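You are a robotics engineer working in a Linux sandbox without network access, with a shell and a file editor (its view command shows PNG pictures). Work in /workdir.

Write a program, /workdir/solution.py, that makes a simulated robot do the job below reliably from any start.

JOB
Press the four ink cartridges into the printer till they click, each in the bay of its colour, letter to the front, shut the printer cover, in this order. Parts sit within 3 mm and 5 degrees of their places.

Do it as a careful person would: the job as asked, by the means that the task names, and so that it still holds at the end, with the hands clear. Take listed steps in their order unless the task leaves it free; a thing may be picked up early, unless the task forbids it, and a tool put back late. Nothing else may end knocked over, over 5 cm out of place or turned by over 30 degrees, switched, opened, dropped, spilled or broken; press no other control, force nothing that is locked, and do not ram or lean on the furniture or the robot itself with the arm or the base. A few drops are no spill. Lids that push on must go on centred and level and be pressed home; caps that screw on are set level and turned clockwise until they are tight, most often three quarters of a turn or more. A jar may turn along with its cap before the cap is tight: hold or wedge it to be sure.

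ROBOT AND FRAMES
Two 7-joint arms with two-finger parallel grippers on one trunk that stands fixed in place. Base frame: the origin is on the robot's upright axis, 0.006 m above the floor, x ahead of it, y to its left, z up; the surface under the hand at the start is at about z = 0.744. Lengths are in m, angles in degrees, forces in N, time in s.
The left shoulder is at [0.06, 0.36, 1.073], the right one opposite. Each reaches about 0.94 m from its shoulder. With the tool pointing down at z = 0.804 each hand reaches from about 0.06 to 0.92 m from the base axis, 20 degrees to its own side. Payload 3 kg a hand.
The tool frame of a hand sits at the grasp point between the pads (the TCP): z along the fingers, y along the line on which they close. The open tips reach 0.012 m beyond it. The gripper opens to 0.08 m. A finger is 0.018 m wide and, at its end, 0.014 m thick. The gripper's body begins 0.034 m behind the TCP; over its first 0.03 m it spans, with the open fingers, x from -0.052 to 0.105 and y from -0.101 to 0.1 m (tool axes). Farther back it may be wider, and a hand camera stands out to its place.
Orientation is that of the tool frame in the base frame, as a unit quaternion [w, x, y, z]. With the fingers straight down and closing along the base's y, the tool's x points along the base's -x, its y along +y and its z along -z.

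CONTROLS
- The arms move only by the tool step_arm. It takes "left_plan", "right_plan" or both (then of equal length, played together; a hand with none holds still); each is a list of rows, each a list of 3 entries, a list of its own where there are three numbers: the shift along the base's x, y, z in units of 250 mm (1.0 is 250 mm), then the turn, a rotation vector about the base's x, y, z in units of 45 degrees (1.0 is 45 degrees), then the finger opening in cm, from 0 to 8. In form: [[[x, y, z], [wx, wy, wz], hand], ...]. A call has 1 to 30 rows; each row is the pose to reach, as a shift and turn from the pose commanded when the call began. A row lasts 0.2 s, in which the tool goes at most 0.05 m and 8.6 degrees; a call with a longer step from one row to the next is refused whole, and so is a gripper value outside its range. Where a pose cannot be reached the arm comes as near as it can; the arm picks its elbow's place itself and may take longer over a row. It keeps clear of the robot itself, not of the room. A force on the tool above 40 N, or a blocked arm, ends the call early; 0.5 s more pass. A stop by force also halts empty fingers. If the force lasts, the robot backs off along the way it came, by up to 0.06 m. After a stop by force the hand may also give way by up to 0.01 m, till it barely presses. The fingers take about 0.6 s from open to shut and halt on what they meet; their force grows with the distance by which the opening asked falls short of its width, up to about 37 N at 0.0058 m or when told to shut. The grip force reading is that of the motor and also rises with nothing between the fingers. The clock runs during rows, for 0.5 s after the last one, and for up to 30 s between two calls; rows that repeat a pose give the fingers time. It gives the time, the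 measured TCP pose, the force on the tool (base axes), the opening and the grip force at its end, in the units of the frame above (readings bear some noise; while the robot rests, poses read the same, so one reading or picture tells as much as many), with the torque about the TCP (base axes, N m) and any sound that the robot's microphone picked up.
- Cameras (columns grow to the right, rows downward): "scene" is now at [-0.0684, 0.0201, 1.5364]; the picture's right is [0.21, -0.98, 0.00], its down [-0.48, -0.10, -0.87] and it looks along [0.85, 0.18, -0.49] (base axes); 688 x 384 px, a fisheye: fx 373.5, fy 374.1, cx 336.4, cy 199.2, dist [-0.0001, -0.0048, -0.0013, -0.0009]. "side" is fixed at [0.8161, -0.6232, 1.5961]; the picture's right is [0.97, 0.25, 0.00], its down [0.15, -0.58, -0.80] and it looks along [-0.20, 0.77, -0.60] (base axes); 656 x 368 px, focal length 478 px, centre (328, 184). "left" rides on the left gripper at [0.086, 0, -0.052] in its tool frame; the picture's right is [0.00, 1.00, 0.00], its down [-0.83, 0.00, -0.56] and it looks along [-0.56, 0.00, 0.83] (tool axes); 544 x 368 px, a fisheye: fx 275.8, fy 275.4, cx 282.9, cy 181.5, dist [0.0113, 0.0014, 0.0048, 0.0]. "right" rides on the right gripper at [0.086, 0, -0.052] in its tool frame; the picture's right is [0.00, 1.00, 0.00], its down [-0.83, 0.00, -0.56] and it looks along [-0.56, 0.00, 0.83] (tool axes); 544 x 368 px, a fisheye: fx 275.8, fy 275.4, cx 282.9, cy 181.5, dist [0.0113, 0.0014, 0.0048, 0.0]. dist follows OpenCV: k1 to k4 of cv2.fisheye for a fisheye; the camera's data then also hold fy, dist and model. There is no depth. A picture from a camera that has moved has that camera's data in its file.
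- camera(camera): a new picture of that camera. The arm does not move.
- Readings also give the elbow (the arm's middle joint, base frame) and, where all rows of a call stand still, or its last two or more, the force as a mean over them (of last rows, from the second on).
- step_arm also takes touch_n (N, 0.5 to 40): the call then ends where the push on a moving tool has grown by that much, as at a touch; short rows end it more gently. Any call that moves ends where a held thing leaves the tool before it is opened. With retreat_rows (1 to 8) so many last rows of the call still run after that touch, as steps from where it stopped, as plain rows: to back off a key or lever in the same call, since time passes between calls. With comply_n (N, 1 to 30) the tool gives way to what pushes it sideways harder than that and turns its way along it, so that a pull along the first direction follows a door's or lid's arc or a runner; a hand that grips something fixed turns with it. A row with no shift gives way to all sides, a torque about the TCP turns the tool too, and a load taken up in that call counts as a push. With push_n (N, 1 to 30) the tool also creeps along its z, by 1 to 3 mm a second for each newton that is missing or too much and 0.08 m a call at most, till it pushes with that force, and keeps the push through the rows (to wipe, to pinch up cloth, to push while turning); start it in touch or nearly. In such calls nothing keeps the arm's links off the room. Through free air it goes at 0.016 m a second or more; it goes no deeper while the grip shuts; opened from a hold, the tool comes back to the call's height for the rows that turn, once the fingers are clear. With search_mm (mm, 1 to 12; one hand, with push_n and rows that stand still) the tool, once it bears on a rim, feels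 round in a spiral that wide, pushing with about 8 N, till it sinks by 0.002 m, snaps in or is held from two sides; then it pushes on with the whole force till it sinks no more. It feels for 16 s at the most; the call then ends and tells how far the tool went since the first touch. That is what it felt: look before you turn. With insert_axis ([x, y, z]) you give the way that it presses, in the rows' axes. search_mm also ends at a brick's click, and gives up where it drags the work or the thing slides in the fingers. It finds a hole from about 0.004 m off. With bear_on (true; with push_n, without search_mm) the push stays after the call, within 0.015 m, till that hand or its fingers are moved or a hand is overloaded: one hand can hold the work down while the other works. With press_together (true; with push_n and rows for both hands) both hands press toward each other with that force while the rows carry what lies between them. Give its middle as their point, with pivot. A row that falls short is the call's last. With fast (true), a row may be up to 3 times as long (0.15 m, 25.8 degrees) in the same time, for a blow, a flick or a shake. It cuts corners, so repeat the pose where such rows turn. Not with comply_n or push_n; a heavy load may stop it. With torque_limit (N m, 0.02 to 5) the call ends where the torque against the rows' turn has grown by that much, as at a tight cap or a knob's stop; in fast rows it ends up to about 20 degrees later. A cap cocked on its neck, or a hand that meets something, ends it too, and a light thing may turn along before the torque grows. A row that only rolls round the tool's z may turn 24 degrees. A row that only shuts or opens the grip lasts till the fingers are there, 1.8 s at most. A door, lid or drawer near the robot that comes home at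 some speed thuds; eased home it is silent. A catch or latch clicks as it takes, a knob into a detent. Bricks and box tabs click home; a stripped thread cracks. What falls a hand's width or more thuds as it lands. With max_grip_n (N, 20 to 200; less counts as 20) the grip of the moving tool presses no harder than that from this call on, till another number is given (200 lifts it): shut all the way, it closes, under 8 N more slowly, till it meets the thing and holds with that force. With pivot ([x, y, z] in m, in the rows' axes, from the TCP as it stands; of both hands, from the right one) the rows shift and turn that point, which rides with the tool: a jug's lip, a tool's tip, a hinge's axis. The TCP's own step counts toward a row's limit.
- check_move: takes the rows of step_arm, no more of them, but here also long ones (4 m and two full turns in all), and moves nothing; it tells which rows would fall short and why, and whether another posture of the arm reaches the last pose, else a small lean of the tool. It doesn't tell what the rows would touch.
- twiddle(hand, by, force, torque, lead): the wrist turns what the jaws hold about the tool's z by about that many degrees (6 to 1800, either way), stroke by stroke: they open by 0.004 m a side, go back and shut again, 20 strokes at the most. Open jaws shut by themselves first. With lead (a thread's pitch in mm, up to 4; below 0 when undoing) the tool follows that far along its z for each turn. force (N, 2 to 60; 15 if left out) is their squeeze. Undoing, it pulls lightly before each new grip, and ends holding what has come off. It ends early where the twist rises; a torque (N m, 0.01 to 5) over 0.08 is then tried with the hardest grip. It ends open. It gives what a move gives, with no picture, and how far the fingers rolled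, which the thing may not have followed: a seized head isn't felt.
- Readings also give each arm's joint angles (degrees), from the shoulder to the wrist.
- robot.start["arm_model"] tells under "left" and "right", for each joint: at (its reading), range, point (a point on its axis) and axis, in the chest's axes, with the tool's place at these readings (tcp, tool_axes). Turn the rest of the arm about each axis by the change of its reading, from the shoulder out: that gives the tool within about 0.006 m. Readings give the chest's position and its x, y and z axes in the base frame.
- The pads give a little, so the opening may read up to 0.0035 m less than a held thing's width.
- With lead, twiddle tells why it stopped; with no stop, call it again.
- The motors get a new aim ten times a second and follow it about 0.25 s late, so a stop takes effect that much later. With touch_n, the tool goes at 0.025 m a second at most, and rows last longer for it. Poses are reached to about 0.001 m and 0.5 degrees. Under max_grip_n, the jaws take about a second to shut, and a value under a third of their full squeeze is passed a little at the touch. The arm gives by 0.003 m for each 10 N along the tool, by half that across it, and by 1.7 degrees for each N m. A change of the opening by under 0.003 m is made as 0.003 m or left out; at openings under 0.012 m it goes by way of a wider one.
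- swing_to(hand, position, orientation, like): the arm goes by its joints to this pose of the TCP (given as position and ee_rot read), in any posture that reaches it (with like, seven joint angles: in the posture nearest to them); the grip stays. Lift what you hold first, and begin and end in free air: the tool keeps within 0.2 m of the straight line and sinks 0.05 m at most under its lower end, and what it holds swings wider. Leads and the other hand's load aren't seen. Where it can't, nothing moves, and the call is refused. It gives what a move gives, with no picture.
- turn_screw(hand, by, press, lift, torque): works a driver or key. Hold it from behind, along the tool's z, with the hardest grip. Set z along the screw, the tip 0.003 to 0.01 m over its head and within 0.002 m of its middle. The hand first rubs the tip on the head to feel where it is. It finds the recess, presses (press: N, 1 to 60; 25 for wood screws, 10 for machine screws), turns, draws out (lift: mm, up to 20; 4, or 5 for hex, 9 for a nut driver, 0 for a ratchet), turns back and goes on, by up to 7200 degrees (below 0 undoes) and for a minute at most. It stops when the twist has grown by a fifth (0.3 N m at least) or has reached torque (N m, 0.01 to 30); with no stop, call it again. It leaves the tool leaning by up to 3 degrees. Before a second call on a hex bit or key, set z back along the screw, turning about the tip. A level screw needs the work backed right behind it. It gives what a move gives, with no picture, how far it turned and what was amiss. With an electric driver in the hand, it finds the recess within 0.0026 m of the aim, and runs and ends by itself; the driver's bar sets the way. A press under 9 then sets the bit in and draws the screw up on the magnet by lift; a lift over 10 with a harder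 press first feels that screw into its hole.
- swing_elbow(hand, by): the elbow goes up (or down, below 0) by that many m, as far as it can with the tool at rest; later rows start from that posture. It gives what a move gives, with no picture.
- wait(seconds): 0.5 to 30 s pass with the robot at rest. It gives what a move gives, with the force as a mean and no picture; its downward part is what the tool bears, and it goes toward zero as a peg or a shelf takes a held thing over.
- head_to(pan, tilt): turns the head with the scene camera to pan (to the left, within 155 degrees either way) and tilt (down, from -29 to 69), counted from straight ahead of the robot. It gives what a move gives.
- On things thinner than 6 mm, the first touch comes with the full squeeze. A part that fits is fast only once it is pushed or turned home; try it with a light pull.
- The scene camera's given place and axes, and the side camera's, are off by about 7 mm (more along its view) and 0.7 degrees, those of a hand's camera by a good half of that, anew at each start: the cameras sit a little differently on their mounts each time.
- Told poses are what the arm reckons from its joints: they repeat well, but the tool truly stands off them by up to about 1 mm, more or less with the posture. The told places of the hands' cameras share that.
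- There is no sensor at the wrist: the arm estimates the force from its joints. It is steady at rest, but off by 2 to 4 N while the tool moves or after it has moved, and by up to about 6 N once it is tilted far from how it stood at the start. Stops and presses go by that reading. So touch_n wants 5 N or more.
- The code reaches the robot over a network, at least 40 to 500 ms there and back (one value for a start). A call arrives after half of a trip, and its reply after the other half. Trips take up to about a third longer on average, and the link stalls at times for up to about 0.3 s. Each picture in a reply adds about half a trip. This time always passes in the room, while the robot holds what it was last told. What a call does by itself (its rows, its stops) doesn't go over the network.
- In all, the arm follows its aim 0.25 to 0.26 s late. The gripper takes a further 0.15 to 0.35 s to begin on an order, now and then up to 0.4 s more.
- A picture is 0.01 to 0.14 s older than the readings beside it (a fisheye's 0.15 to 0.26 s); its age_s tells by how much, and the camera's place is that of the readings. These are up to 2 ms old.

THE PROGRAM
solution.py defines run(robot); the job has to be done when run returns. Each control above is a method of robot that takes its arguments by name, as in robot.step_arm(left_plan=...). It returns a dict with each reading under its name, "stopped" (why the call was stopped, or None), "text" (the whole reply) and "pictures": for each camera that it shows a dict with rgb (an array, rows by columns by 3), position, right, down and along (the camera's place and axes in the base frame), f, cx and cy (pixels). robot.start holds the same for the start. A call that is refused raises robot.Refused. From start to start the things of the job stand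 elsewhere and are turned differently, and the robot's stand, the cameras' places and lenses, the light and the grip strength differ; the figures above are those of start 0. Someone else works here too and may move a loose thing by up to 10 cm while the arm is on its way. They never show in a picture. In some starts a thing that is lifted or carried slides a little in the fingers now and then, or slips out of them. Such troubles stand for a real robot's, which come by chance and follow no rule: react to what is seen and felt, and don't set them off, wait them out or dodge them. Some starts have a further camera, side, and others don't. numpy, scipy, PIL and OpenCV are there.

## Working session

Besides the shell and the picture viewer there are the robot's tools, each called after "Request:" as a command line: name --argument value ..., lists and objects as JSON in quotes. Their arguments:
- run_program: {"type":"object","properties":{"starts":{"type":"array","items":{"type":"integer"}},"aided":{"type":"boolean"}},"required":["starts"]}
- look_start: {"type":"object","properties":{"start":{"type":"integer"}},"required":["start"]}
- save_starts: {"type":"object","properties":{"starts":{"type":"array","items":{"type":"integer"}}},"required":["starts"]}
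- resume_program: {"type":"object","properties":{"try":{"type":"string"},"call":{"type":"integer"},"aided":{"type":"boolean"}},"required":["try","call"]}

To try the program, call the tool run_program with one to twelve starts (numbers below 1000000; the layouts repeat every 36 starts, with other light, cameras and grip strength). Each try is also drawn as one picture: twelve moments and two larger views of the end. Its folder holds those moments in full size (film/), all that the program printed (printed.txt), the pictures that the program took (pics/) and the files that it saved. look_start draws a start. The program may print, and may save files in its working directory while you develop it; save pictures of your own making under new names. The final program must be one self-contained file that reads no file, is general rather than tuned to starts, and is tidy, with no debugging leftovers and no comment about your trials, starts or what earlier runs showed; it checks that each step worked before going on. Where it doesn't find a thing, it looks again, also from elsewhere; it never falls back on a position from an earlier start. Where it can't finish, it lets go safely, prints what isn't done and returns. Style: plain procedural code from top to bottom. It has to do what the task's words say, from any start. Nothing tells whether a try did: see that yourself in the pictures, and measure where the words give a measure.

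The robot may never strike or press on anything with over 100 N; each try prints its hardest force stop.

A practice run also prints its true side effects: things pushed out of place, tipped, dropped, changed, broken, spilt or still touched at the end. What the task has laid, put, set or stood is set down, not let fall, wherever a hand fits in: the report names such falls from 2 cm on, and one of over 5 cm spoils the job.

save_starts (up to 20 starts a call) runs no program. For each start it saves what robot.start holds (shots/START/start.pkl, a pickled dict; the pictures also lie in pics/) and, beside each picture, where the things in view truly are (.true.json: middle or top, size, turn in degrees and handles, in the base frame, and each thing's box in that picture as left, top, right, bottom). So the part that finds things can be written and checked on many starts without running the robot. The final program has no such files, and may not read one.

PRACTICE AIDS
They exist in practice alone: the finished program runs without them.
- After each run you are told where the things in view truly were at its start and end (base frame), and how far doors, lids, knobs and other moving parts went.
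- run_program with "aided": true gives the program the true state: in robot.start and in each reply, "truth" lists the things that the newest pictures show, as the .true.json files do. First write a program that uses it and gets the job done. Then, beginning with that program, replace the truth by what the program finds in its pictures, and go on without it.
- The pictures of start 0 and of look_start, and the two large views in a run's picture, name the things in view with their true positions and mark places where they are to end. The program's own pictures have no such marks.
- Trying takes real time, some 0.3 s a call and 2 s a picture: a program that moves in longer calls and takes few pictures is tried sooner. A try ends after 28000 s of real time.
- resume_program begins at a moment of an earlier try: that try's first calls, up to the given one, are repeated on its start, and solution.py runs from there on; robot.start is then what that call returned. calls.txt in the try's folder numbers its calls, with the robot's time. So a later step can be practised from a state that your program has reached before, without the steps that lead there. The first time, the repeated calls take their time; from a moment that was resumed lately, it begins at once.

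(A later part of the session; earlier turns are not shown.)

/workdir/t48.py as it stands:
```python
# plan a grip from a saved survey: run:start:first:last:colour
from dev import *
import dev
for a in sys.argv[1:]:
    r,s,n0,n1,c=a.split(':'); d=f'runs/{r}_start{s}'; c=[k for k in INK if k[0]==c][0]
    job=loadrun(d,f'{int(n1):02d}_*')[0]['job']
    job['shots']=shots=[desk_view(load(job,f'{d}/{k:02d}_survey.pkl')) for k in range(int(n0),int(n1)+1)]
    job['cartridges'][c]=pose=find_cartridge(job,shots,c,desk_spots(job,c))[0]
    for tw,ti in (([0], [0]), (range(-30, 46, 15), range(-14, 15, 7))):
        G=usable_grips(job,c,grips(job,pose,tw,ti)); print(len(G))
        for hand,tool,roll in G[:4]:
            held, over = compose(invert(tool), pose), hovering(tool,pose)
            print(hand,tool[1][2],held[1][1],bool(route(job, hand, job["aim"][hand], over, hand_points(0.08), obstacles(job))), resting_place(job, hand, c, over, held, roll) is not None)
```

```bash
cd /workdir && cat src/a_head.py src/b_arm.py src/e_way.py
```

```text
"""Press four ink cartridges into the bays of their colours, then shut the printer cover.

Lengths are in metres and angles in degrees. A pose is a pair (position, 3x3 axes).
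Printer frame: origin in the middle of the cover's hinge, x to the back, y to the left, z up.
Cartridge frame: origin in the middle of the body, axes like the printer's when it sits in its bay.
"""
import functools
import itertools

import cv2
import numpy as np
from scipy.spatial.transform import Rotation

X, Y, Z = np.eye(3)
DOWN = np.diag([-1.0, 1.0, -1.0])       # fingers down, hand camera toward the robot
SIDE = {"left": 1, "right": -1}

# The robot.
TIP = 0.012                             # finger tips beyond the TCP
LENS = np.array([0.0866, 0.0, -0.052])  # hand camera in the tool frame, as drawn
LENS_AXES = Rotation.from_euler("xyz", [-34.2, 0, 90], degrees=True).as_matrix()
HOVER = 0.06                            # height over a grip from which the hand looks and goes down

# The printer.
HINGE_HEIGHT = 0.139                    # over the desk
CARRIAGE = np.array([-0.0734, -0.051, -0.042])   # top of the carriage, amid the four bays
BAY_Y = {"black": 0.039, "cyan": 0.013, "magenta": -0.013, "yellow": -0.039}
LABEL_X = -0.0335                       # colour labels, from the middle of the bays
SEATED = 0.031                          # top of a latched cartridge over the carriage
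COVER_LENGTH = 0.151
COVER_HALF_WIDTH = 0.138
TAB_LENGTH = 0.166

# The workplace. What is fixed on the desk is given as boxes in the printer's frame: middle and half sizes.
DESK = 0.75                             # rough height, only to begin looking
DESK_FRONT = -0.47                      # from the hinge
PRINTER = np.array([[-0.03, 0.0, -0.071], [0.13, 0.178, 0.068]])
SCREEN = np.array([[0.1, -0.41, -0.039], [0.4, 0.02, 0.1]])
DEVICES = np.array([[0.06, 0.68, -0.108], [0.065, 0.315, 0.031]])
FIXTURES = PRINTER, SCREEN, DEVICES

# The cartridges.
HALF = np.array([0.0225, 0.0077, 0.028])
LABEL_MIDDLE = 0.008                    # the white label on the top, behind the middle
FLIPS = [np.diag(signs) for signs in ([1, 1, 1], [1, -1, -1], [-1, 1, -1], [-1, -1, 1])]   # these keep its shape
CHAMFER = 0.0015                        # round the foot
HOLDER_FLOOR = 0.005                    # a cartridge in the holder stands this much over the desk

# Weights of red, green and blue that bring out each colour.
BRIGHT = np.ones(3) / 3
INK = {"black": -BRIGHT, "cyan": np.array([-1, 0.5, 0.5]),
       "magenta": np.array([0.5, -1, 0.5]), "yellow": np.array([0.5, 0.5, -1])}


class Trouble(Exception):
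    """A step cannot be done."""


# ---------------------------------------------------------------- geometry

def turn(axis, degrees):
    return Rotation.from_rotvec(np.asarray(axis, float) * degrees, degrees=True).as_matrix()


def turn_vector(axes):
    return Rotation.from_matrix(axes).as_rotvec(degrees=True)


def unit(vector):
    return vector / (np.linalg.norm(vector, axis=-1, keepdims=True) + 1e-12)


def heading(vector):
    return np.degrees(np.arctan2(vector[..., 1], vector[..., 0]))


def apart(first, second):
    """The distance on the level."""
    return np.linalg.norm((first - second)[..., :2], axis=-1)


def angle_between(first, second):
    return np.degrees(np.arccos(np.clip(first @ second, -1, 1)))


def nearest_axis(axes, direction):
    return max([*axes.T, *-axes.T], key=direction.dot)


def squared(axes, direction):
    """The axes, turned a little so that the nearest of them lies along the direction."""
    nearest = nearest_axis(axes, direction)
    return turn(unit(np.cross(nearest, direction)), angle_between(nearest, direction)) @ axes


def compose(outer, inner):
    return outer[0] + outer[1] @ inner[0], outer[1] @ inner[1]


def invert(pose):
    return -pose[0] @ pose[1], pose[1].T


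def shifted(pose, shift):
    return pose[0] + shift, pose[1]


def place(pose, points):
    """Points of the pose's own frame, in the outer frame."""
    return pose[0] + np.asarray(points, float) @ pose[1].T


def local(pose, points):
    """Points of the outer frame, in the pose's own frame."""
    return (np.asarray(points, float) - pose[0]) @ pose[1]


def grid(*ranges):
    return np.array(list(itertools.product(*ranges)), float)


# ---------------------------------------------------------------- the arms

def shoulder(job, hand):
    return job["chest"] + job["arms"][hand]["point"][0]


def arm_chain(job, hand, angles):
    """For rows of joint angles: the joints' points and axes, the TCP and the tool's axes."""
    arm = job["arms"][hand]
    spin = np.tile(np.eye(3), (len(angles), 1, 1))
    shift = np.tile(job["chest"], (len(angles), 1))
    points, axes = [], []
    for point, axis, change in zip(arm["point"], arm["axis"], (angles - arm["at"]).T):
        points.append(spin @ point + shift)
        axes.append(spin @ axis)
        spin = spin @ turn(np.outer(change, axis), 1)
        shift = points[-1] - spin @ point
    return np.stack(points, 1), np.stack(axes, 1), spin @ arm["tcp"] + shift, spin @ arm["tool_axes"].T


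def arm_postures(job, hand, poses):
    """Elbow-up joint angles for tool poses, the joints' points, and which poses are well within reach."""
    goal = np.array([pose[0] for pose in poses])
    goal_axes = np.array([pose[1] for pose in poses])
    bearing = heading(goal - shoulder(job, hand))
    angles = np.tile([0.0, 25.0, 0.0, 95.0, 0.0, 60.0, 0.0], (len(poses), 1))
    angles[:, 0] = -SIDE[hand] * bearing
    angles[:, 6] = SIDE[hand] * (heading(goal_axes[:, :, 1]) - 90 - bearing)
    relaxing = np.array([0, 0, 0.3, 0, 0.1, 0, 0])
    for step in range(30):
        points, axes, tcp, tool = arm_chain(job, hand, angles)
        miss = np.hstack([goal - tcp, 0.2 * np.radians(turn_vector(goal_axes @ tool.transpose(0, 2, 1)))])
        slopes = np.concatenate([np.cross(axes, tcp[:, None] - points), 0.2 * axes], 2)
        ease = -np.radians(angles) * relaxing * (step < 22)
        rest = miss - np.einsum("nj,njk->nk", ease, slopes)
        normal = slopes.transpose(0, 2, 1) @ slopes + 2e-4 * np.eye(6)
        change = np.degrees(ease + (slopes @ np.linalg.solve(normal, rest[..., None]))[..., 0])
        angles += change / np.maximum(1, np.abs(change).max(1, keepdims=True) / 20)
    angles[:, 6] = (angles[:, 6] + 225) % 360 - 225
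    low, high = job["arms"][hand]["range"].T
    good = (np.linalg.norm(miss, axis=1) < 0.002) & (np.abs(angles[:, 2]) < 50) & (angles[:, 3] > 43)
    return angles, points, good & np.all((angles > low + 5) & (angles < high - 5), 1)


def awkwardness(angles):
    """A cost for a posture with a nearly stretched elbow, or a wrist that is nearly straight or rolled far."""
    return (max(0, 65 - angles[3]) / 100 + min(2.5, max(0, abs(angles[4]) - 50) / 12 + max(0, 14 - angles[5]) / 3)
            + abs(angles[6] + 45) / 2000)


def tool_pose(job, hand):
    w, x, y, z = job["reading"][hand + "_ee_rot"]
    return np.array(job["reading"][hand + "_position"]), Rotation.from_quat([x, y, z, w]).as_matrix()


def joint_angles(job, hand):
    return np.array(job["reading"][hand + "_joint angles"])


def grip_width(job, hand):
    return job["reading"][hand + "_grip_width"]


def note(job, reply):
    job["reading"] = reply
    job["heard"] += str(reply.get("heard") or "")


def settle(job, hand):
    """Let the arm come to rest, and reckon further moves from where it truly is."""
    note(job, job["robot"].wait(seconds=0.6))
    job["aim"][hand] = tool_pose(job, hand)


def follow(job, hand, poses, **options):
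    """Lead the tool through poses, one a row. Returns why it was stopped, or None."""
    for first in range(0, len(poses), 30):
        position, axes = job["aim"][hand]
        part = poses[first:first + 30]
        rows = [[((p - position) / 0.25).tolist(), (turn_vector(a @ axes.T) / 45).tolist(),
                 100 * job["opening"][hand]] for p, a in part]
        note(job, job["robot"].step_arm(**{hand + "_plan": rows}, **options))
        job["aim"][hand] = part[-1]
        fell_short = np.linalg.norm(tool_pose(job, hand)[0] - part[-1][0]) > 0.02
        stopped = job["reading"]["stopped"] or ("the arm fell short" if fell_short else None)
        if stopped or "push_n" in options:
            settle(job, hand)
        if job["held"] and (grip_width(job, hand) < 0.01 or job["reading"][hand + "_grip_force"] < 3):
            job["opening"][hand], job["held"] = opening_for(job["held"]), None
            raise Trouble(f"the {job['colour']} cartridge slipped out of the fingers")
        if stopped:
            return stopped
    return None


def straight(start, goal, speed):
    """Evenly spaced row poses along the straight way from start to goal."""
    shift, spin = goal[0] - start[0], turn_vector(goal[1] @ start[1].T)
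    count = int(max(np.linalg.norm(shift) / (0.2 * speed), np.linalg.norm(spin) / 7) + 1)
    return [(start[0] + shift * k / count, turn(spin, k / count) @ start[1]) for k in range(1, count + 1)]


def move(job, hand, goal, speed=0.1, **options):
    return follow(job, hand, straight(job["aim"][hand], goal, speed), **options)


def lift(job, hand, height, speed=0.06):
    return move(job, hand, shifted(job["aim"][hand], height * Z), speed)


def lower(job, hand, goal, speed=0.025):
    """Go down to the goal unless something is felt twice running. Returns how far above it the tool has stayed."""
    if move(job, hand, goal, speed, touch_n=7):
        move(job, hand, goal, 0.012, touch_n=11)
    return tool_pose(job, hand)[0][2] - goal[0][2]


def set_fingers(job, hand, opening):
    if opening != job["opening"][hand]:
        job["opening"][hand] = opening
        follow(job, hand, [job["aim"][hand]] * 3)


def swinging(job, hand, start, goal):
    """Row poses from start to goal that turn the hand the way round which its last joint allows."""
    ends = []
    for position, axes in (start, goal):
        lean = unit(np.cross(axes[:, 2], Z)) * angle_between(axes[:, 2], -Z)
        middle = heading(position - shoulder(job, hand)) - 45 * SIDE[hand]
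        yaw = heading((turn(lean, -1) @ axes)[:, 1]) - 90
        ends.append(np.r_[position, lean, middle + (yaw - middle + 180) % 360 - 180])
    change = ends[1] - ends[0]
    count = int(max(np.linalg.norm(change[:3]) / 0.035, np.linalg.norm(change[3:]) / 6.5) + 1)
    rows = [ends[0] + change * k / count for k in range(1, count + 1)]
    return [(row[:3], turn(row[3:6], 1) @ turn(Z, row[6]) @ DOWN) for row in rows]


def new_job(robot):
    start = robot.start
    job = {"robot": robot, "reading": start, "heard": "", "chest": np.array(start["chest position"]),
           "arms": {hand: {key: np.array(value) for key, value in start["arm_model"][hand].items()} for hand in SIDE},
           "opening": {hand: 0.08 for hand in SIDE}, "mount": {hand: (LENS, LENS_AXES) for hand in SIDE},
           "printer": None, "cover": [100, 110, 120, 130], "cartridges": {}, "held": None, "colour": None, "out": None,
           "ruled out": {colour: [] for colour in BAY_Y}, "failed grips": [], "shots": [], "seated": [],
           "setbacks": []}
    job["aim"] = {hand: tool_pose(job, hand) for hand in SIDE}
    return job


# ---------------------------------------------------------------- keeping clear

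def box_points(low, high):
    """Points on the surface of a box."""
    points = grid(*[np.linspace(a, b, int(abs(b - a) / 0.014) + 2) for a, b in zip(low, high)])
    return points[np.any(np.isclose(points, low) | np.isclose(points, high), 1)]


@functools.cache
def hand_points(opening):
    """Points on the hand in the tool frame: body, plug box, camera, its stalk, wrist and fingers."""
    boxes = [([-0.022, -0.103, -0.12], [0.022, 0.103, -0.034]), ([-0.052, -0.035, -0.09], [-0.025, 0.035, -0.044]),
             ([0.075, -0.02, -0.085], [0.107, 0.02, -0.05]), ([0.025, -0.01, -0.1], [0.075, 0.01, -0.075]),
             ([-0.06, -0.06, -0.25], [0.06, 0.06, -0.12])]
    for side in (1, -1):
        inner = side * opening / 2
        boxes += [([-0.009, inner, -0.006], [0.009, inner + side * 0.014, TIP]),
                  ([-0.009, inner + side * 0.01, -0.02], [0.009, inner + side * 0.02, -0.012]),
                  ([-0.009, inner + side * 0.015, -0.034], [0.009, inner + side * 0.026, -0.021])]
    return np.vstack([box_points(low, high) for low, high in boxes])


def laden_hand_points(opening, held):
    """The same, with points on the cartridge if the hand holds one."""
    return np.vstack([hand_points(opening), place(held, box_points(-HALF, HALF))]) if held else hand_points(opening)


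def cover_pose(job, angle):
    """The cover's frame: the printer's, turned with the cover, which reaches out along its -x."""
    return compose(job["printer"], (np.zeros(3), turn(Y, angle)))


def obstacles(job, spared=None, margin=0.008):
    """Boxes to keep out of, as pairs of a pose and half sizes: fixtures, desk, cover and cartridges."""
    boxes = [(compose(job["printer"], (middle, np.eye(3))), half + margin) for middle, half in FIXTURES]
    boxes.append((shifted(job["printer"], -(HINGE_HEIGHT + 0.1) * Z), [1, 1, 0.101]))
    for angle in job["cover"]:
        boxes.append((compose(cover_pose(job, angle), ([-TAB_LENGTH / 2, 0, 0], np.eye(3))), [0.095, 0.15, 0.016]))
    return boxes + [(pose, HALF + 0.001) for colour, pose in job["cartridges"].items() if colour != spared]


def is_clear(boxes, points):
    return not any(np.all(np.abs(local(pose, points)) < half, -1).any() for pose, half in boxes)


def parking_pose(job, hand):
    return shoulder(job, hand) + [0.57, 0.13 * SIDE[hand], 0.09], turn(Z, -90 * SIDE[hand]) @ DOWN


def can_take(job, hand, poses, points, boxes):
    """Which tool poses the arm reaches with these points of the hand, and its wrist, clear of boxes and robot."""
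    angles, joints, good = arm_postures(job, hand, poses)
    other_hand = shifted(parking_pose(job, "left" if hand == "right" else "right"), 0.19 * Z), [0.08, 0.12, 0.21]
    boxes = [*boxes, other_hand, ((job["chest"], np.eye(3)), [0.13, 0.42, 0.1])]
    wide = [(pose, np.add(half, 0.06)) for pose, half in boxes]
    for k in np.flatnonzero(good):
        good[k] = is_clear(boxes, place(poses[k], points)) and is_clear(wide, joints[k, 3:])
    return good, angles


def round_the_front(job, poses):
    """The same way, bent so that it leads along the printer's front, and climbs there, instead of across its top."""
    first, last = local(job["printer"], [poses[0][0], poses[-1][0]])
    front, crest = min(-0.28, max(first[0], last[0])), last[2] + 0.7 * max(0, last[2] - first[2])
    corners = place(job["printer"], [first, [front, first[1], first[2]], [front, last[1], crest], last])
    return [(np.array([(1 - t) ** 3, 3 * t * (1 - t) ** 2, 3 * t ** 2 * (1 - t), t ** 3]) @ corners, axes)
            for t, (_, axes) in zip(np.linspace(0, 1, len(poses)), poses)]


def route(job, hand, start, goal, points, boxes):
    """Row poses that go up, across and down to the goal without touching anything, or None."""
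    heights = (-0.06, 0.008, 0.04, 0.08, 0.14, 0.22) if job["held"] else (0.008, 0.04, 0.08, 0.14, 0.22, -0.055)
    for bent, height in itertools.product((bool(job["held"]), not job["held"]), heights):
        ends = [shifted(pose, max(0, job["printer"][0][2] + height - place(pose, points)[:, 2].min()) * Z)
                for pose in (start, goal)]
        across = [ends[0], *swinging(job, hand, *ends)]
        rows = [start]
        for pose in [*(round_the_front(job, across) if bent else across), goal]:
            rows += straight(rows[-1], pose, 0.2)
        good, angles = can_take(job, hand, rows[1:], points, boxes)
        if good[2:].all() and np.all(np.abs(np.diff(angles[:, 6])) < 150):
            return rows[1:]
    return None


def go(job, hand, goal):
    """Take the hand, and what it holds, through free air to the goal, and bring the elbow up if it has drifted."""
    points = laden_hand_points(max(job["opening"][hand], round(grip_width(job, hand), 2)), job["held"])
    start = job["aim"][hand]
    rows = route(job, hand, start, goal, points, obstacles(job)) if job["printer"] else swinging(job, hand, start, goal)
    if rows is None:
        raise Trouble(f"no free way for the {hand} hand")
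    job["out"] = hand
    stopped = follow(job, hand, rows)
    if abs(np.prod(np.sin(np.radians(joint_angles(job, hand)[1:3])))) > 0.25:
        note(job, job["robot"].swing_elbow(hand=hand, by=0.3))
        LOG("ELBOW", joint_angles(job, hand).round(), (tool_pose(job, hand)[0] - goal[0]) * 1000)
    if stopped:
        raise Trouble(f"the {hand} hand was stopped on its way ({stopped})")


def park(job, hand):
    """Take the empty hand out of the way, and unwind the arm there."""
    pose = parking_pose(job, hand)
    if abs(joint_angles(job, hand)[0]) < 150:
        go(job, hand, pose)
    else:
        lift(job, hand, pose[0][2] - job["aim"][hand][0][2], 0.15)
    angles = arm_postures(job, hand, [pose])[0][0]
    if np.abs(joint_angles(job, hand) - angles).max() > 25:
        x, y, z, w = Rotation.from_matrix(pose[1]).as_quat().tolist()
        LOG("UNWIND", joint_angles(job, hand).round())
        job["robot"].swing_to(hand=hand, position=pose[0].tolist(), orientation=[w, x, y, z], like=angles.tolist())
        settle(job, hand)
        LOG("UNWOUND", joint_angles(job, hand).round())
    job["out"] = None


def travel(job, hand, goal):
    """Go to the goal, after parking the other hand, or this one if its shoulder has wound round."""
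    if job["out"] and (job["out"] != hand or (abs(joint_angles(job, hand)[2]) > 90 and not job["held"])):
        park(job, job["out"])
    go(job, hand, goal)


def viewpoint(job, hand, target, height):
    """A tool pose within reach whose camera looks at the target from that far above it, or None."""
    bearing = turn(Z, heading(target - shoulder(job, hand)))
    poses = []
    for back in np.arange(0.2 * height, 0.5, 0.03):
        axes = bearing @ turn(Y, 22 - np.degrees(np.arctan2(back, height))) @ DOWN
        poses.append((target + height * Z - back * bearing[:, 0] - axes @ LENS, axes))
    good, _ = can_take(job, hand, poses, hand_points(0.08), obstacles(job) if job["printer"] else [])
    return poses[good.argmax()] if good.any() else None
```

```bash
cd /workdir && cat src/f_look.py src/h_carry.py src/j_cover.py src/w_run.py
```

```text
# ---------------------------------------------------------------- looking round

def desk_view(shot, whole=False):
    """The picture with masks of the bare desk and of plain things; unless whole, it ends above the fingers."""
    rgb = shot["rgb"] if whole else shot["rgb"][:int(project(shot, place(shot["tool"], [0.009, 0.04, TIP]))[1])]
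    bright = rgb.mean(2)
    pale = (bright > 0.55) & (np.ptp(rgb, axis=2) < 0.15)
    smooth = cv2.morphologyEx(bright, cv2.MORPH_GRADIENT, np.ones((3, 3))) < 0.1
    even = cv2.morphologyEx(cv2.blur(bright, (3, 3)), cv2.MORPH_GRADIENT, np.ones((15, 15))) < 0.04 + 0.12 * bright
    return dict(shot, rgb=rgb, plain=np.float32(even & ~pale),
                bare=cv2.morphologyEx(np.float32(smooth & pale), cv2.MORPH_OPEN, np.ones((15, 15))))


def find_printer(job):
    """Find the carriage from high up, then measure it from close by."""
    park(job, "left")
    to_label = CARRIAGE + [LABEL_X, BAY_Y["magenta"], 0], np.eye(3)
    for x, y in ((0.7, -0.25), (0.7, -0.1), (0.7, -0.4), (0.55, -0.25), (0.85, -0.25)):
        job["printer"] = None
        pose = viewpoint(job, "right", np.array([x, y, DESK + 0.1]), 0.36)
        if pose is None:
            continue
        travel(job, "right", pose)
        shots = [photograph(job, "right")]
        label, support = find_carriage(shots[0]) if calibrate(job, "right", shots) else (None, 0)
        if support < 0.6:
            continue
        job["printer"] = compose(label, invert(to_label))
        for height in (0.1, 0.025):
            travel(job, "right", compose(job["printer"], ([-0.085, CARRIAGE[1], height], DOWN)))
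            shots.append(photograph(job, "right"))
        calibrate(job, "right", shots)
        label, support = fit(shots[1:], carriage_edges(), label, [0.01] * 3 + [0.05, 0.05, 5], (8, 5, 3, 2, 2))
        if support > 0.6:
            job["printer"] = place(label, -to_label[0]), turn(Z, heading(label[1][:, 0]))
            return
    job["printer"] = None
    raise Trouble("the printer's carriage was not found")


def survey(job, targets, height):
    """Pictures of places on the desk, given in the printer's frame, each by the nearer hand."""
    shots = {hand: [] for hand in SIDE}
    for x, y in targets:
        hand = "left" if y > 0.1 else "right"
        pose = viewpoint(job, hand, place(job["printer"], [x, y, -HINGE_HEIGHT]), height)
        if pose:
            job["opening"][hand] = 0.08
            travel(job, hand, pose)
            shots[hand].append(photograph(job, hand))
    if shots["left"] and not calibrate(job, "left", shots["left"]):
        raise Trouble("the left camera does not see the fingers")
    return [desk_view(shot) for hand in SIDE for shot in shots[hand]]


def look_for(job, colours):
    """Find these cartridges, looking from ever more places. A doubtful find counts only for want of a better one."""
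    near = [(-0.12, 0.4), (-0.12, 0.23), (-0.25, 0.27), (-0.38, 0.3)]
    wide = [(-0.05, -0.28), (-0.36, -0.22), (-0.34, 0.0), (-0.38, 0.2), (-0.38, 0.42), (-0.36, 0.6),
            (-0.12, 0.55), (-0.16, 0.32), (0.08, 0.3)]
    doubtful, job["shots"] = {}, []
    for targets, height in ((near, 0.28), (wide, 0.32)):
        missing = [colour for colour in reversed(colours) if colour not in job["cartridges"]]
        if missing:
            job["shots"] += survey(job, targets, height)
        for colour in missing:
            pose, merit = find_cartridge(job, job["shots"], colour, desk_spots(job, colour))
            if merit > 0.34:
                (job["cartridges"] if merit > 0.5 else doubtful)[colour] = pose
    job["cartridges"] = doubtful | job["cartridges"]


# ---------------------------------------------------------------- moving cartridges

def displacement(first, second):
    """How far the faces of a cartridge in two poses are from each other, at the most."""
    return np.linalg.norm(place(first, np.diag(HALF)) - place(second, np.diag(HALF)), axis=1).max()


def look_down_at(job, hand, colour):
    """Measure a resting cartridge from the hand that hovers over it. Returns how far off it was."""
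    before, shot = job["cartridges"][colour], photograph(job, hand)
    pose, merit = refine_resting([shot], colour, before, 0.016)
    pose = np.r_[pose[0][:2], before[0][2]], pose[1]
    LOG("hover", colour, (pose[0] - before[0]) * 1000, turn_vector(pose[1] @ before[1].T), round(merit, 2))
    merit += 0.12 * (displacement(pose, before) < 0.005)
    if merit < 0.6:
        spots = desk_spots(job, colour)
        spots = spots[apart(spots, before[0]) < 0.06]
        other, other_merit = find_cartridge(job, [desk_view(shot, whole=True)], colour, spots)
        if other_merit > max(merit + 0.03, 0.4):
            pose = min([(other[0], other[1] @ flip) for flip in FLIPS], key=lambda alike: displacement(alike, before))
            pose, merit = right_way_round([shot], colour, pose) if on_its_side(pose[1]) else other, other_merit
    if merit < 0.31:
        job["ruled out"][colour].append(before[0])
        raise Trouble(f"the {colour} cartridge is no longer where it was seen")
    job["cartridges"][colour] = pose
    return displacement(pose, before)


def look_in_hand(job, hand, colour):
    """Measure how the cartridge sits between the fingers. Returns whether it was made out."""
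    held = find_held(photograph(job, hand), colour, job["held"])
    job["held"] = held or job["held"]
    return held is not None


def let_go(job, hand):
    opening, job["held"] = max(opening_for(job["held"]), min(0.08, grip_width(job, hand) + 0.008)), None
    set_fingers(job, hand, opening)
    lift(job, hand, 0.045)


def pick_up(job, colour):
    """Take a cartridge and lift it. Returns the hand and the quarter turn that it is to give the cartridge."""
    for _ in range(3):
        hand, tool, roll = choose_grip(job, colour)
        held = compose(invert(tool), job["cartridges"][colour])
        job["opening"][hand] = 0.08
        job["failed grips"].append(tool)
        travel(job, hand, hovering(tool, job["cartridges"][colour]))
        job["failed grips"].pop()
        if look_down_at(job, hand, colour) < 0.007:
            break
    else:
        job["failed grips"].append(tool)
        raise Trouble(f"the {colour} cartridge does not stay where it is seen")
    tool = compose(job["cartridges"][colour], invert(held))
    over = hovering(tool, job["cartridges"][colour])
    move(job, hand, over)
    set_fingers(job, hand, opening_for(held))
    held_up = lower(job, hand, tool)
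    if held_up < 0.005:
        set_fingers(job, hand, 0)
    LOG("shut", round(held_up * 1000, 1), grip_width(job, hand), job["reading"][hand + "_grip_force"], job["reading"][hand + "_force"])
    excess = grip_width(job, hand) - 2 * HALF[np.abs(held[1][1]).argmax()]
    if not -0.003 < excess < 0.007:
        job["failed grips"].append(tool)
        set_fingers(job, hand, opening_for(held))
        raise Trouble(f"the fingers did not get hold of the {colour} cartridge")
    job["held"] = (held[0] * [1, 0, 1], squared(held[1], Y)) if excess < 0.0015 else held
    del job["cartridges"][colour]
    if move(job, hand, shifted(over, 0.005 * Z), 0.06):
        raise Trouble(f"the hand was stopped while lifting the {colour} cartridge")
    return hand, roll


def put_on_desk(job, hand, tool):
    """Lower the hand to this pose, and beyond it until the desk is felt, and let go."""
    for beyond in (0.002, 0.006, 0.015):
        held_up = lower(job, hand, shifted(tool, -beyond * Z), 0.015)
        LOG("set", beyond, round(held_up * 1000, 1), job["reading"][hand + "_force"])
        if held_up > 0.0012:
            break
    let_go(job, hand)


def set_down(job, hand, colour, roll):
    """Leave the held cartridge on the free desk, where it can be taken in a better grip."""
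    for _ in range(3):
        planned = job["held"]
        pose = resting_place(job, hand, colour, job["aim"][hand], planned, roll)
        if pose is None:
            break
        travel(job, hand, compose(shifted(pose, 0.02 * Z), invert(planned)))
        seen, roll = look_in_hand(job, hand, colour), 0
        if np.linalg.norm(turn_vector(job["held"][1] @ planned[1].T)) < 8:
            put_on_desk(job, hand, compose(pose, invert(job["held"])))
            if not seen:
                raise Trouble(f"the {colour} cartridge was not made out in the hand")
            job["cartridges"][colour] = pose
            return
    tool = free_spot(job, colour) + (TIP + 0.002) * Z, DOWN
    travel(job, hand, shifted(tool, 0.07 * Z))
    put_on_desk(job, hand, tool)
    raise Trouble(f"the {colour} cartridge could not be set down squarely")


def off_bay(job, colour):
    """For the held cartridge's foot: its depth in the bay and its distance from the bay's axis; and its slant."""
    pose = compose(invert(bay_pose(job, colour, 0)), compose(tool_pose(job, "right"), job["held"]))
    foot = place(pose, -HALF[2] * Z)
    return -HALF[2] - foot[2], np.linalg.norm(foot[:2]), np.linalg.norm(turn_vector(pose[1]))


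def put_in_bay(job, colour):
    """Set the held cartridge into the mouth of its bay. Returns False, still holding it, if it needs another grip."""
    travel(job, "right", compose(bay_pose(job, colour, -0.05), invert(job["held"])))
    job["heard"] = ""
    lowest = place(job["printer"], CARRIAGE)[2] + SEATED + TIP + 0.001
    for _ in range(8):
        if not look_in_hand(job, "right", colour):
            break
        depth, aside, slant = off_bay(job, colour)
        LOG("off bay", round(depth * 1000, 1), round(aside * 1000, 1), round(slant, 1))
        if depth > 0.004 and aside < 0.007 and slant < 7:
            let_go(job, "right")
            return True
        if not fits_bay("right", job["held"]):
            break
        over = compose(bay_pose(job, colour, -0.004), invert(job["held"]))
        if depth > -0.002:
            lift(job, "right", depth + 0.014)
        move(job, "right", (np.r_[over[0][:2], job["aim"]["right"][0][2]], over[1]))
        if -0.007 < depth < -0.002:
            lower(job, "right", (np.r_[over[0][:2], lowest], over[1]), 0.012)
            if off_bay(job, colour)[0] < 0.003:
                follow(job, "right", [job["aim"]["right"]] * 3, push_n=6, search_mm=3, insert_axis=[0, 0, -1])
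                LOG("searched", off_bay(job, colour))
        elif lower(job, "right", over) > 0.012:
            lift(job, "right", 0.03)
            raise Trouble(f"something is in the way over the {colour} bay")
    lift(job, "right", 0.06)
    return False


def stands_in_bay(job, colour):
    """Whether the cartridge's letter plate and label show it standing in its bay, at any depth."""
    job["opening"]["right"] = 0.08
    travel(job, "right", compose(bay_pose(job, colour, -0.044), (HALF[2] * Z, DOWN)))
    shot, edges = photograph(job, "right"), cartridge_edges(colour)
    papers = edges[edges[:, 12] == 0]
    middles = np.array([bay_pose(job, colour, depth)[0] for depth in np.arange(0.002, 0.026, 0.001)])
    guess, = best_poses([shot], papers, middles, [job["printer"][1]], 0.003)
    _, support = fit([shot], papers, guess, [0.001] * 3 + [2] * 3, (4, 3, 2))
    LOG("in bay", colour, round(support, 2))
    return support > 0.7


def press(job, tool):
    """Press down with the right hand, ever more firmly, on what is home at this tool pose. Returns whether it is."""
    start = job["aim"]["right"]
    for beyond in (0.004, 0.008, 0.012, 0.016):
        stopped = move(job, "right", shifted(tool, -beyond * Z), 0.012, touch_n=34)
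        height = tool_pose(job, "right")[0][2] - tool[0][2]
        clicked = "snap" in job["heard"] or "click" in job["heard"]
        LOG("press", job["heard"], round(height * 1000, 1), job["reading"]["right_force"])
        if clicked or stopped:
            break
    move(job, "right", start)
    return -0.003 < height < (0.004 if clicked else 0.001)


def latch(job, colour):
    """Press a cartridge that stands in its bay until it clicks."""
    tool = compose(job["printer"], (CARRIAGE + [0, BAY_Y[colour], SEATED + TIP], DOWN))
    set_fingers(job, "right", 0)
    move(job, "right", shifted(tool, 0.025 * Z))
    if not press(job, tool):
        raise Trouble(f"the {colour} cartridge did not click into its bay")
    job["seated"].append(colour)


# ---------------------------------------------------------------- the cover

def cover_angle(job):
    """How far the cover stands open, from the white notice on its inner face, or None if that is not to be seen."""
    notice = rectangle([-0.084, 0, -0.002], [0.036, 0.102, 0], -Z, BRIGHT)
    angles, hinge = np.arange(50, 135, 0.5), job["printer"][0][None]
    job["opening"]["right"] = 0.08
    for x, lean in ((-0.08, 8), (-0.24, 25)):
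        travel(job, "right", compose(job["printer"], ([x, CARRIAGE[1], 0.21], turn(Y, -lean) @ DOWN)))
        shot = photograph(job, "right")
        scores = [agreement([shot], notice, hinge, cover_pose(job, angle)[1], 0.005)[0] for angle in angles]
        LOG("cover", angles[np.argmax(scores)], round(max(scores)), len(notice))
        if max(scores) > 0.25 * len(notice):
            return angles[np.argmax(scores)]
    return None


def pulling(job, angle, lean):
    """Row poses in which the farther of the open fingers hooks behind the cover's top edge and brings it down."""
    first = turn(Y, angle) @ (-COVER_LENGTH * X) + 0.014 * X + turn(Y, -lean) @ (-0.022 * Z)
    begin = np.degrees(np.arctan2(first[2], -first[0]))
    rows = []
    for now in np.linspace(begin, 8, 45):
        radius = np.interp(now, [begin - 40, begin], [0.13, np.linalg.norm(first)])
        axes = turn(Y, -lean * np.interp(now, [30, begin], [0, 1])) @ turn(Z, 90) @ DOWN
        hook = turn(Y, now) @ (-radius * X) - 0.085 * Y
        rows.append(compose(job["printer"], (hook - axes @ [0, -0.04, TIP], axes)))
    return rows


def shut_cover(job):
    """Pull the cover down and press it until it clicks. One that hides its notice is already leaning forward."""
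    angle = cover_angle(job) or 75
    job["cover"] = [angle]
    for lean in range(0, 37, 6):
        rows = pulling(job, angle, lean)
        if arm_postures(job, "right", [shifted(rows[0], 0.07 * Z), *rows])[2].all():
            break
    else:
        raise Trouble("the cover is out of reach")
    travel(job, "right", shifted(rows[0], 0.07 * Z))
    if lower(job, "right", rows[0]) > 0.008:
        raise Trouble("the finger did not get behind the cover")
    job["heard"], job["cover"] = "", range(0, 131, 10)
    if follow(job, "right", rows):
        raise Trouble("the cover did not come down")
    LOG("pulled", lean, job["heard"], job["reading"]["right_force"])
    lift(job, "right", 0.03)
    tool = compose(job["printer"], ([-0.145, 0, TIP], turn(Z, 90) @ DOWN))
    job["opening"]["right"] = 0
    move(job, "right", shifted(tool, 0.045 * Z))
    if not press(job, tool):
        raise Trouble("the cover did not click shut")
    job["cover"] = []


# ---------------------------------------------------------------- the job

def load_cartridge(job, colour):
    """Bring a cartridge into its bay, setting it down on the way as often as it needs a better grip."""
    job["colour"] = colour
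    for _ in range(5):
        hand, roll = pick_up(job, colour)
        if fits_bay(hand, job["held"]) and put_in_bay(job, colour):
            latch(job, colour)
            return
        set_down(job, hand, colour, roll)
    raise Trouble(f"the {colour} cartridge could not be brought into a good grip")


def lasting_setbacks(job):
    """The setbacks so far, as pairs of a colour and a text, but for slips, which come by chance."""
    return [(colour, text) for colour, text in job["setbacks"] if "slipped" not in text]


def load_cartridges(job):
    """Load all that are still out: those that gave no trouble first, standing before lying, outer before inner."""
    job["cartridges"] = {}
    look_for(job, [colour for colour in BAY_Y if colour not in job["seated"]])
    troubled = [colour for colour, _ in lasting_setbacks(job)]
    ranks = {colour: (troubled.count(colour), moves_left(pose[1]), -local(job["printer"], pose[0])[1])
             for colour, pose in job["cartridges"].items()}
    for colour in sorted(ranks, key=ranks.get):
        load_cartridge(job, colour)
    for colour in BAY_Y:
        if colour not in job["seated"]:
            job["colour"], job["ruled out"][colour] = colour, []
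            raise Trouble(f"the {colour} cartridge was not found")
    job["colour"] = None


def free_hand(job):
    """Raise the hand that is out, and set down what it still holds."""
    if job["out"]:
        lift(job, job["out"], np.clip(DESK + 0.21 - job["aim"][job["out"]][0][2], 0, 0.06))
    if job["held"]:
        set_down(job, job["out"], job["colour"], 0)


def recover(job):
    """After a setback: free the hand, and if that came about at a bay, see whether the cartridge is in there."""
    free_hand(job)
    colour = job["colour"]
    if colour and colour not in job["seated"] and apart(job["aim"]["right"][0], bay_pose(job, colour, 0)[0]) < 0.04:
        if stands_in_bay(job, colour):
            latch(job, colour)


def worth_going_on(job):
    """A setback that keeps coming back will not go away."""
    lasting = lasting_setbacks(job)
    return len(job["setbacks"]) < 40 and all(lasting.count(setback) < 4 for setback in lasting)


def run(robot):
    job = new_job(robot)
    while job["cover"] and worth_going_on(job):
        try:
            recover(job)
            if not job["printer"]:
                find_printer(job)
            load_cartridges(job)
            shut_cover(job)
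        except (Trouble, robot.Refused) as trouble:
            LOG("TROUBLE", trouble)
            print(f"Setback: {trouble}.")
            job["setbacks"].append((job["colour"], str(trouble)))
    try:
        free_hand(job)
        park(job, job["out"] or "right")
    except (Trouble, robot.Refused) as trouble:
        print(f"Not done: the hand is not parked, as {trouble}.")
    for colour in BAY_Y:
        if colour not in job["seated"]:
            print(f"Not done: the {colour} cartridge is not in its bay.")
    print(f"Not done: the cover is not shut, as {job['setbacks'][-1][1]}." if job["cover"] else "Done.")
```

```bash
cd /workdir && cat vw.py; ls runs/023_start12345 runs/023_start12345/pics runs/023_start12345/film | tr '\n' ' '
```

```text
from dev import *
import dev
ims=[]
for a in sys.argv[2:]:
    s,n=a.split(':'); sh=loadrun(f'runs/{sys.argv[1]}_start{s}',f'{int(n):02d}_*')[0]; job=sh['job']; items=[]
    if job['held']: items.append((compose(sh['tool'],job['held']),cartridge_edges('cyan')))
    items+=[(p,cartridge_edges(c)) for c,p in job['cartridges'].items()]
    ims.append(overlay(sh,items,1,None,a+' '+sh['file'].split('_',2)[-1][:-4]))
tile(ims,3)
runs/023_start12345: 00_find_printer.pkl 01_find_printer.pkl 02_find_printer.pkl 03_survey.pkl 04_survey.pkl 05_survey.pkl 06_survey.pkl 07_look_down_at.pkl 08_survey.pkl 09_survey.pkl 10_survey.pkl 11_survey.pkl 12_look_down_at.pkl 13_survey.pkl 14_survey.pkl 15_survey.pkl 16_survey.pkl 17_look_down_at.pkl 18_look_in_hand.pkl 19_look_in_hand.pkl 20_look_in_hand.pkl 21_look_down_at.pkl 22_look_in_hand.pkl 23_look_down_at.pkl 24_look_in_hand.pkl 25_look_in_hand.pkl 26_look_in_hand.pkl 27_look_down_at.pkl 28_survey.pkl 29_survey.pkl 30_survey.pkl 31_survey.pkl 32_survey.pkl 33_survey.pkl 34_survey.pkl 35_survey.pkl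 36_look_down_at.pkl 37_look_in_hand.pkl 38_look_down_at.pkl 39_survey.pkl 40_survey.pkl 41_survey.pkl 42_survey.pkl 43_survey.pkl 44_survey.pkl 45_survey.pkl 46_survey.pkl 47_look_down_at.pkl 48_look_in_hand.pkl 49_look_down_at.pkl 50_survey.pkl 51_survey.pkl 52_survey.pkl 53_survey.pkl 54_look_down_at.pkl 55_look_in_hand.pkl 56_look_down_at.pkl 57_look_in_hand.pkl 58_look_in_hand.pkl 59_look_in_hand.pkl 60_survey.pkl 61_survey.pkl 62_survey.pkl 63_survey.pkl calls.txt film film.png log.txt pics printed.txt solution.py  runs/023_start12345/film: 00_0s.png 01_23s.png 02_70s.png 03_96s.png 04_133s.png 05_166s.png 06_243s.png 07_306s.png 08_389s.png 09_491s.png 10_677s.png 11_766s.png  runs/023_start12345/pics: 000_left.json 000_left.png 000_right.json 000_right.png 000_scene.json 000_scene.png 000_side.json 000_side.png 005_right.json 005_right.png 009_right.json 009_right.png 013_right.json 013_right.png 019_left.json 019_left.png 022_left.json 022_left.png 026_left.json 026_left.png 030_left.json 030_left.png 038_right.json 038_right.png 053_left.json 053_left.png 057_left.json 057_left.png 060_left.json 060_left.png 064_left.json 064_left.png 070_right.json 070_right.png 085_left.json 085_left.png 089_left.json 089_left.png 092_left.json 092_left.png 096_left.json 096_left.png 104_right.json 104_right.png 113_right.json 113_right.png 118_right.json 118_right.png 122_right.json 122_right.png 135_left.json 135_left.png 144_left.json 144_left.png 155_right.json 155_right.png 164_right.json 164_right.png 168_right.json 168_right.png 172_right.json 172_right.png 184_left.json 184_left.png 195_left.json 195_left.png 198_left.json 198_left.png 201_left.json 201_left.png 204_left.json 204_left.png 209_left.json 209_left.png 212_left.json 212_left.png 215_left.json 215_left.png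 218_left.json 218_left.png 225_right.json 225_right.png 234_right.json 234_right.png 242_left.json 242_left.png 252_left.json 252_left.png 256_left.json 256_left.png 259_left.json 259_left.png 262_left.json 262_left.png 266_left.json 266_left.png 270_left.json 270_left.png 273_left.json 273_left.png 276_left.json 276_left.png 279_left.json 279_left.png 288_left.json 288_left.png 297_left.json 297_left.png 309_left.json 309_left.png 312_left.json 312_left.png 316_left.json 316_left.png 319_left.json 319_left.png 323_left.json 323_left.png 332_left.json 332_left.png 346_right.json 346_right.png 354_right.json 354_right.png 358_right.json 358_right.png 362_right.json 362_right.png 375_left.json 375_left.png 378_left.json 378_left.png 381_left.json 381_left.png 385_left.json 385_left.png 
```

```bash
cd /workdir && cat dev.py | head -80; python - <<'E'
import cv2, numpy as np
d='runs/023_start12345/pics/'
ims=[cv2.imread(d+n+'_left.png') for n in ('184','375','378','381')]
ims=[cv2.resize(i,None,fx=1.6,fy=1.6,interpolation=cv2.INTER_CUBIC) for i in ims]
cv2.imwrite('v/a.png',np.vstack([np.hstack(ims[:2]),np.hstack(ims[2:])]))
E
OMP_NUM_THREADS=1 python t48.py 023:12345:60:63:c
```

```text
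import pickle,glob,os,sys,time,json,re
for _f in sorted(glob.glob('/workdir/src/[a-w]_*.py')): exec(compile(open(_f).read(),_f,'exec'))
np.set_printoptions(precision=2,suppress=True,linewidth=200)
def truth(s):
    T={}
    for f in glob.glob(f'/workdir/shots/{s}/pics/*.true.json'):
        for t in json.load(open(f))['things']: T[(t['name'],tuple(t['centre']))]=t
    T=list(T.values()); cov=[t for t in T if t['name']=='printer cover'][0]
    piv=np.array(cov['pivot']); ax=cov['axis']; yaw=np.degrees(np.arctan2(-ax[0],ax[1]))
    return dict(P=(piv,turn(Z,yaw)),piv=piv,yaw=yaw,desk=piv[2]-0.139,open=cov['now'],carts=[t for t in T if t['name']=='ink cartridge'])
def load(job,f):
    r=pickle.load(open(f,'rb')); s=develop(job,r['hand'],r['pic'],r['pose'],r['w']); s['hand']=r['hand']; return s
def u8(rgb,g=0.7,k=200): return np.clip(k*np.clip(rgb,0,9)**g,0,255).astype(np.uint8).copy()
def ortho(shot,pose,ur,vr,res,u=X,v=Y):
    a=np.arange(ur[0],ur[1]+1e-9,res); b=np.arange(vr[0],vr[1]+1e-9,res)
    return sample(shot['rgb'],project(shot,place(pose,a[None,:,None]*u+b[:,None,None]*v)))
def ticks(img,ur,vr,res,step=10,col=(255,255,0)):
    for a in range(int(np.ceil(ur[0]*1000/step))*step,int(ur[1]*1000)+1,step):
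        x=int(round((a/1000-ur[0])/res)); cv2.line(img,(x,0),(x,8),col,1); cv2.putText(img,str(a),(x+2,20),0,0.4,col,1)
    for b in range(int(np.ceil(vr[0]*1000/step))*step,int(vr[1]*1000)+1,step):
        y=int(round((b/1000-vr[0])/res)); cv2.line(img,(0,y),(8,y),col,1); cv2.putText(img,str(b),(10,y+4),0,0.4,col,1)
    return img
def overlay(shot,items,zoom=3,size=None,label=''):
    im=cv2.resize(u8(shot['rgb']),None,fx=zoom,fy=zoom,interpolation=cv2.INTER_CUBIC); allp=[]
    for pose,edges in items:
        px=(project(shot,place(pose,visible(shot,pose,edges)[:,:3]))+0.5)*zoom-0.5; allp.append(px)
        for p in px: cv2.circle(im,(int(p[0]*16),int(p[1]*16)),16,(255,0,0),-1,cv2.LINE_AA,4)
    if size:
        allp=np.vstack(allp); c=(allp.min(0)+allp.max(0))/2 if len(allp) else np.array([272,184])*zoom
        im=cv2.getRectSubPix(im,size,(float(round(c[0])),float(round(c[1]))))
    cv2.putText(im,label,(3,16),0,0.5,(0,255,0),1); return im
def tile(ims,cols,out='/workdir/v/a.png'):
    ims=list(ims)
    while len(ims)%cols: ims.append(np.zeros_like(ims[0]))
    cv2.imwrite(out,np.vstack([np.hstack(ims[k:k+cols]) for k in range(0,len(ims),cols)])[:,:,::-1])

def fake(s=None):
    job={'mount':{h:(LENS,LENS_AXES) for h in SIDE}}
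    if s is not None:
        st=pickle.load(open(f'/workdir/shots/{s}/start.pkl','rb'))
        class R: start=st
        job=new_job(R); t=truth(s); job['printer']=t['P']; job['desk']=t['desk']
    return job
def loadrun(d,pat):
    out=[]
    for f in sorted(glob.glob(f'{d}/{pat}.pkl')):
        r=pickle.load(open(f,'rb')); job=dict(r['job']); out.append(load(job,f)); out[-1]['job']=job; out[-1]['file']=f
    return out
def surveyshots(d,n=9):
    L=loadrun(d,'*_survey')[:n]; job=L[-1]['job']; job['mount']=dict(job['mount']); calibrate(job,'left',[s for s in L if s['hand']=='left'])
    return job,[desk_view(s) for s in L]

def LOG(*a): pass
def why_route(job,hand,start,goal,points,boxes):
    for height in job["printer"][0][2] + np.array([0.0, 0.04, 0.08, 0.14, 0.22]):
        ends = [shifted(pose, max(0, height - place(pose, points)[:, 2].min()) * Z) for pose in (start, goal)]
        rows=[start]
        for pose in [ends[0], *swinging(job, hand, *ends), goal]: rows += straight(rows[-1], pose, 0.18)
        ang,j,reach=arm_postures(job,hand,rows[1:]); good,_=can_take(job,hand,rows[1:],points,boxes)
        print('   ',''.join('.' if g else ('c' if r else 'r') for g,r in zip(good,reach)), np.abs(np.diff(ang,axis=0)).max(0).round(), ang[np.argmin(good[3:])+3].round())
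0
0
```

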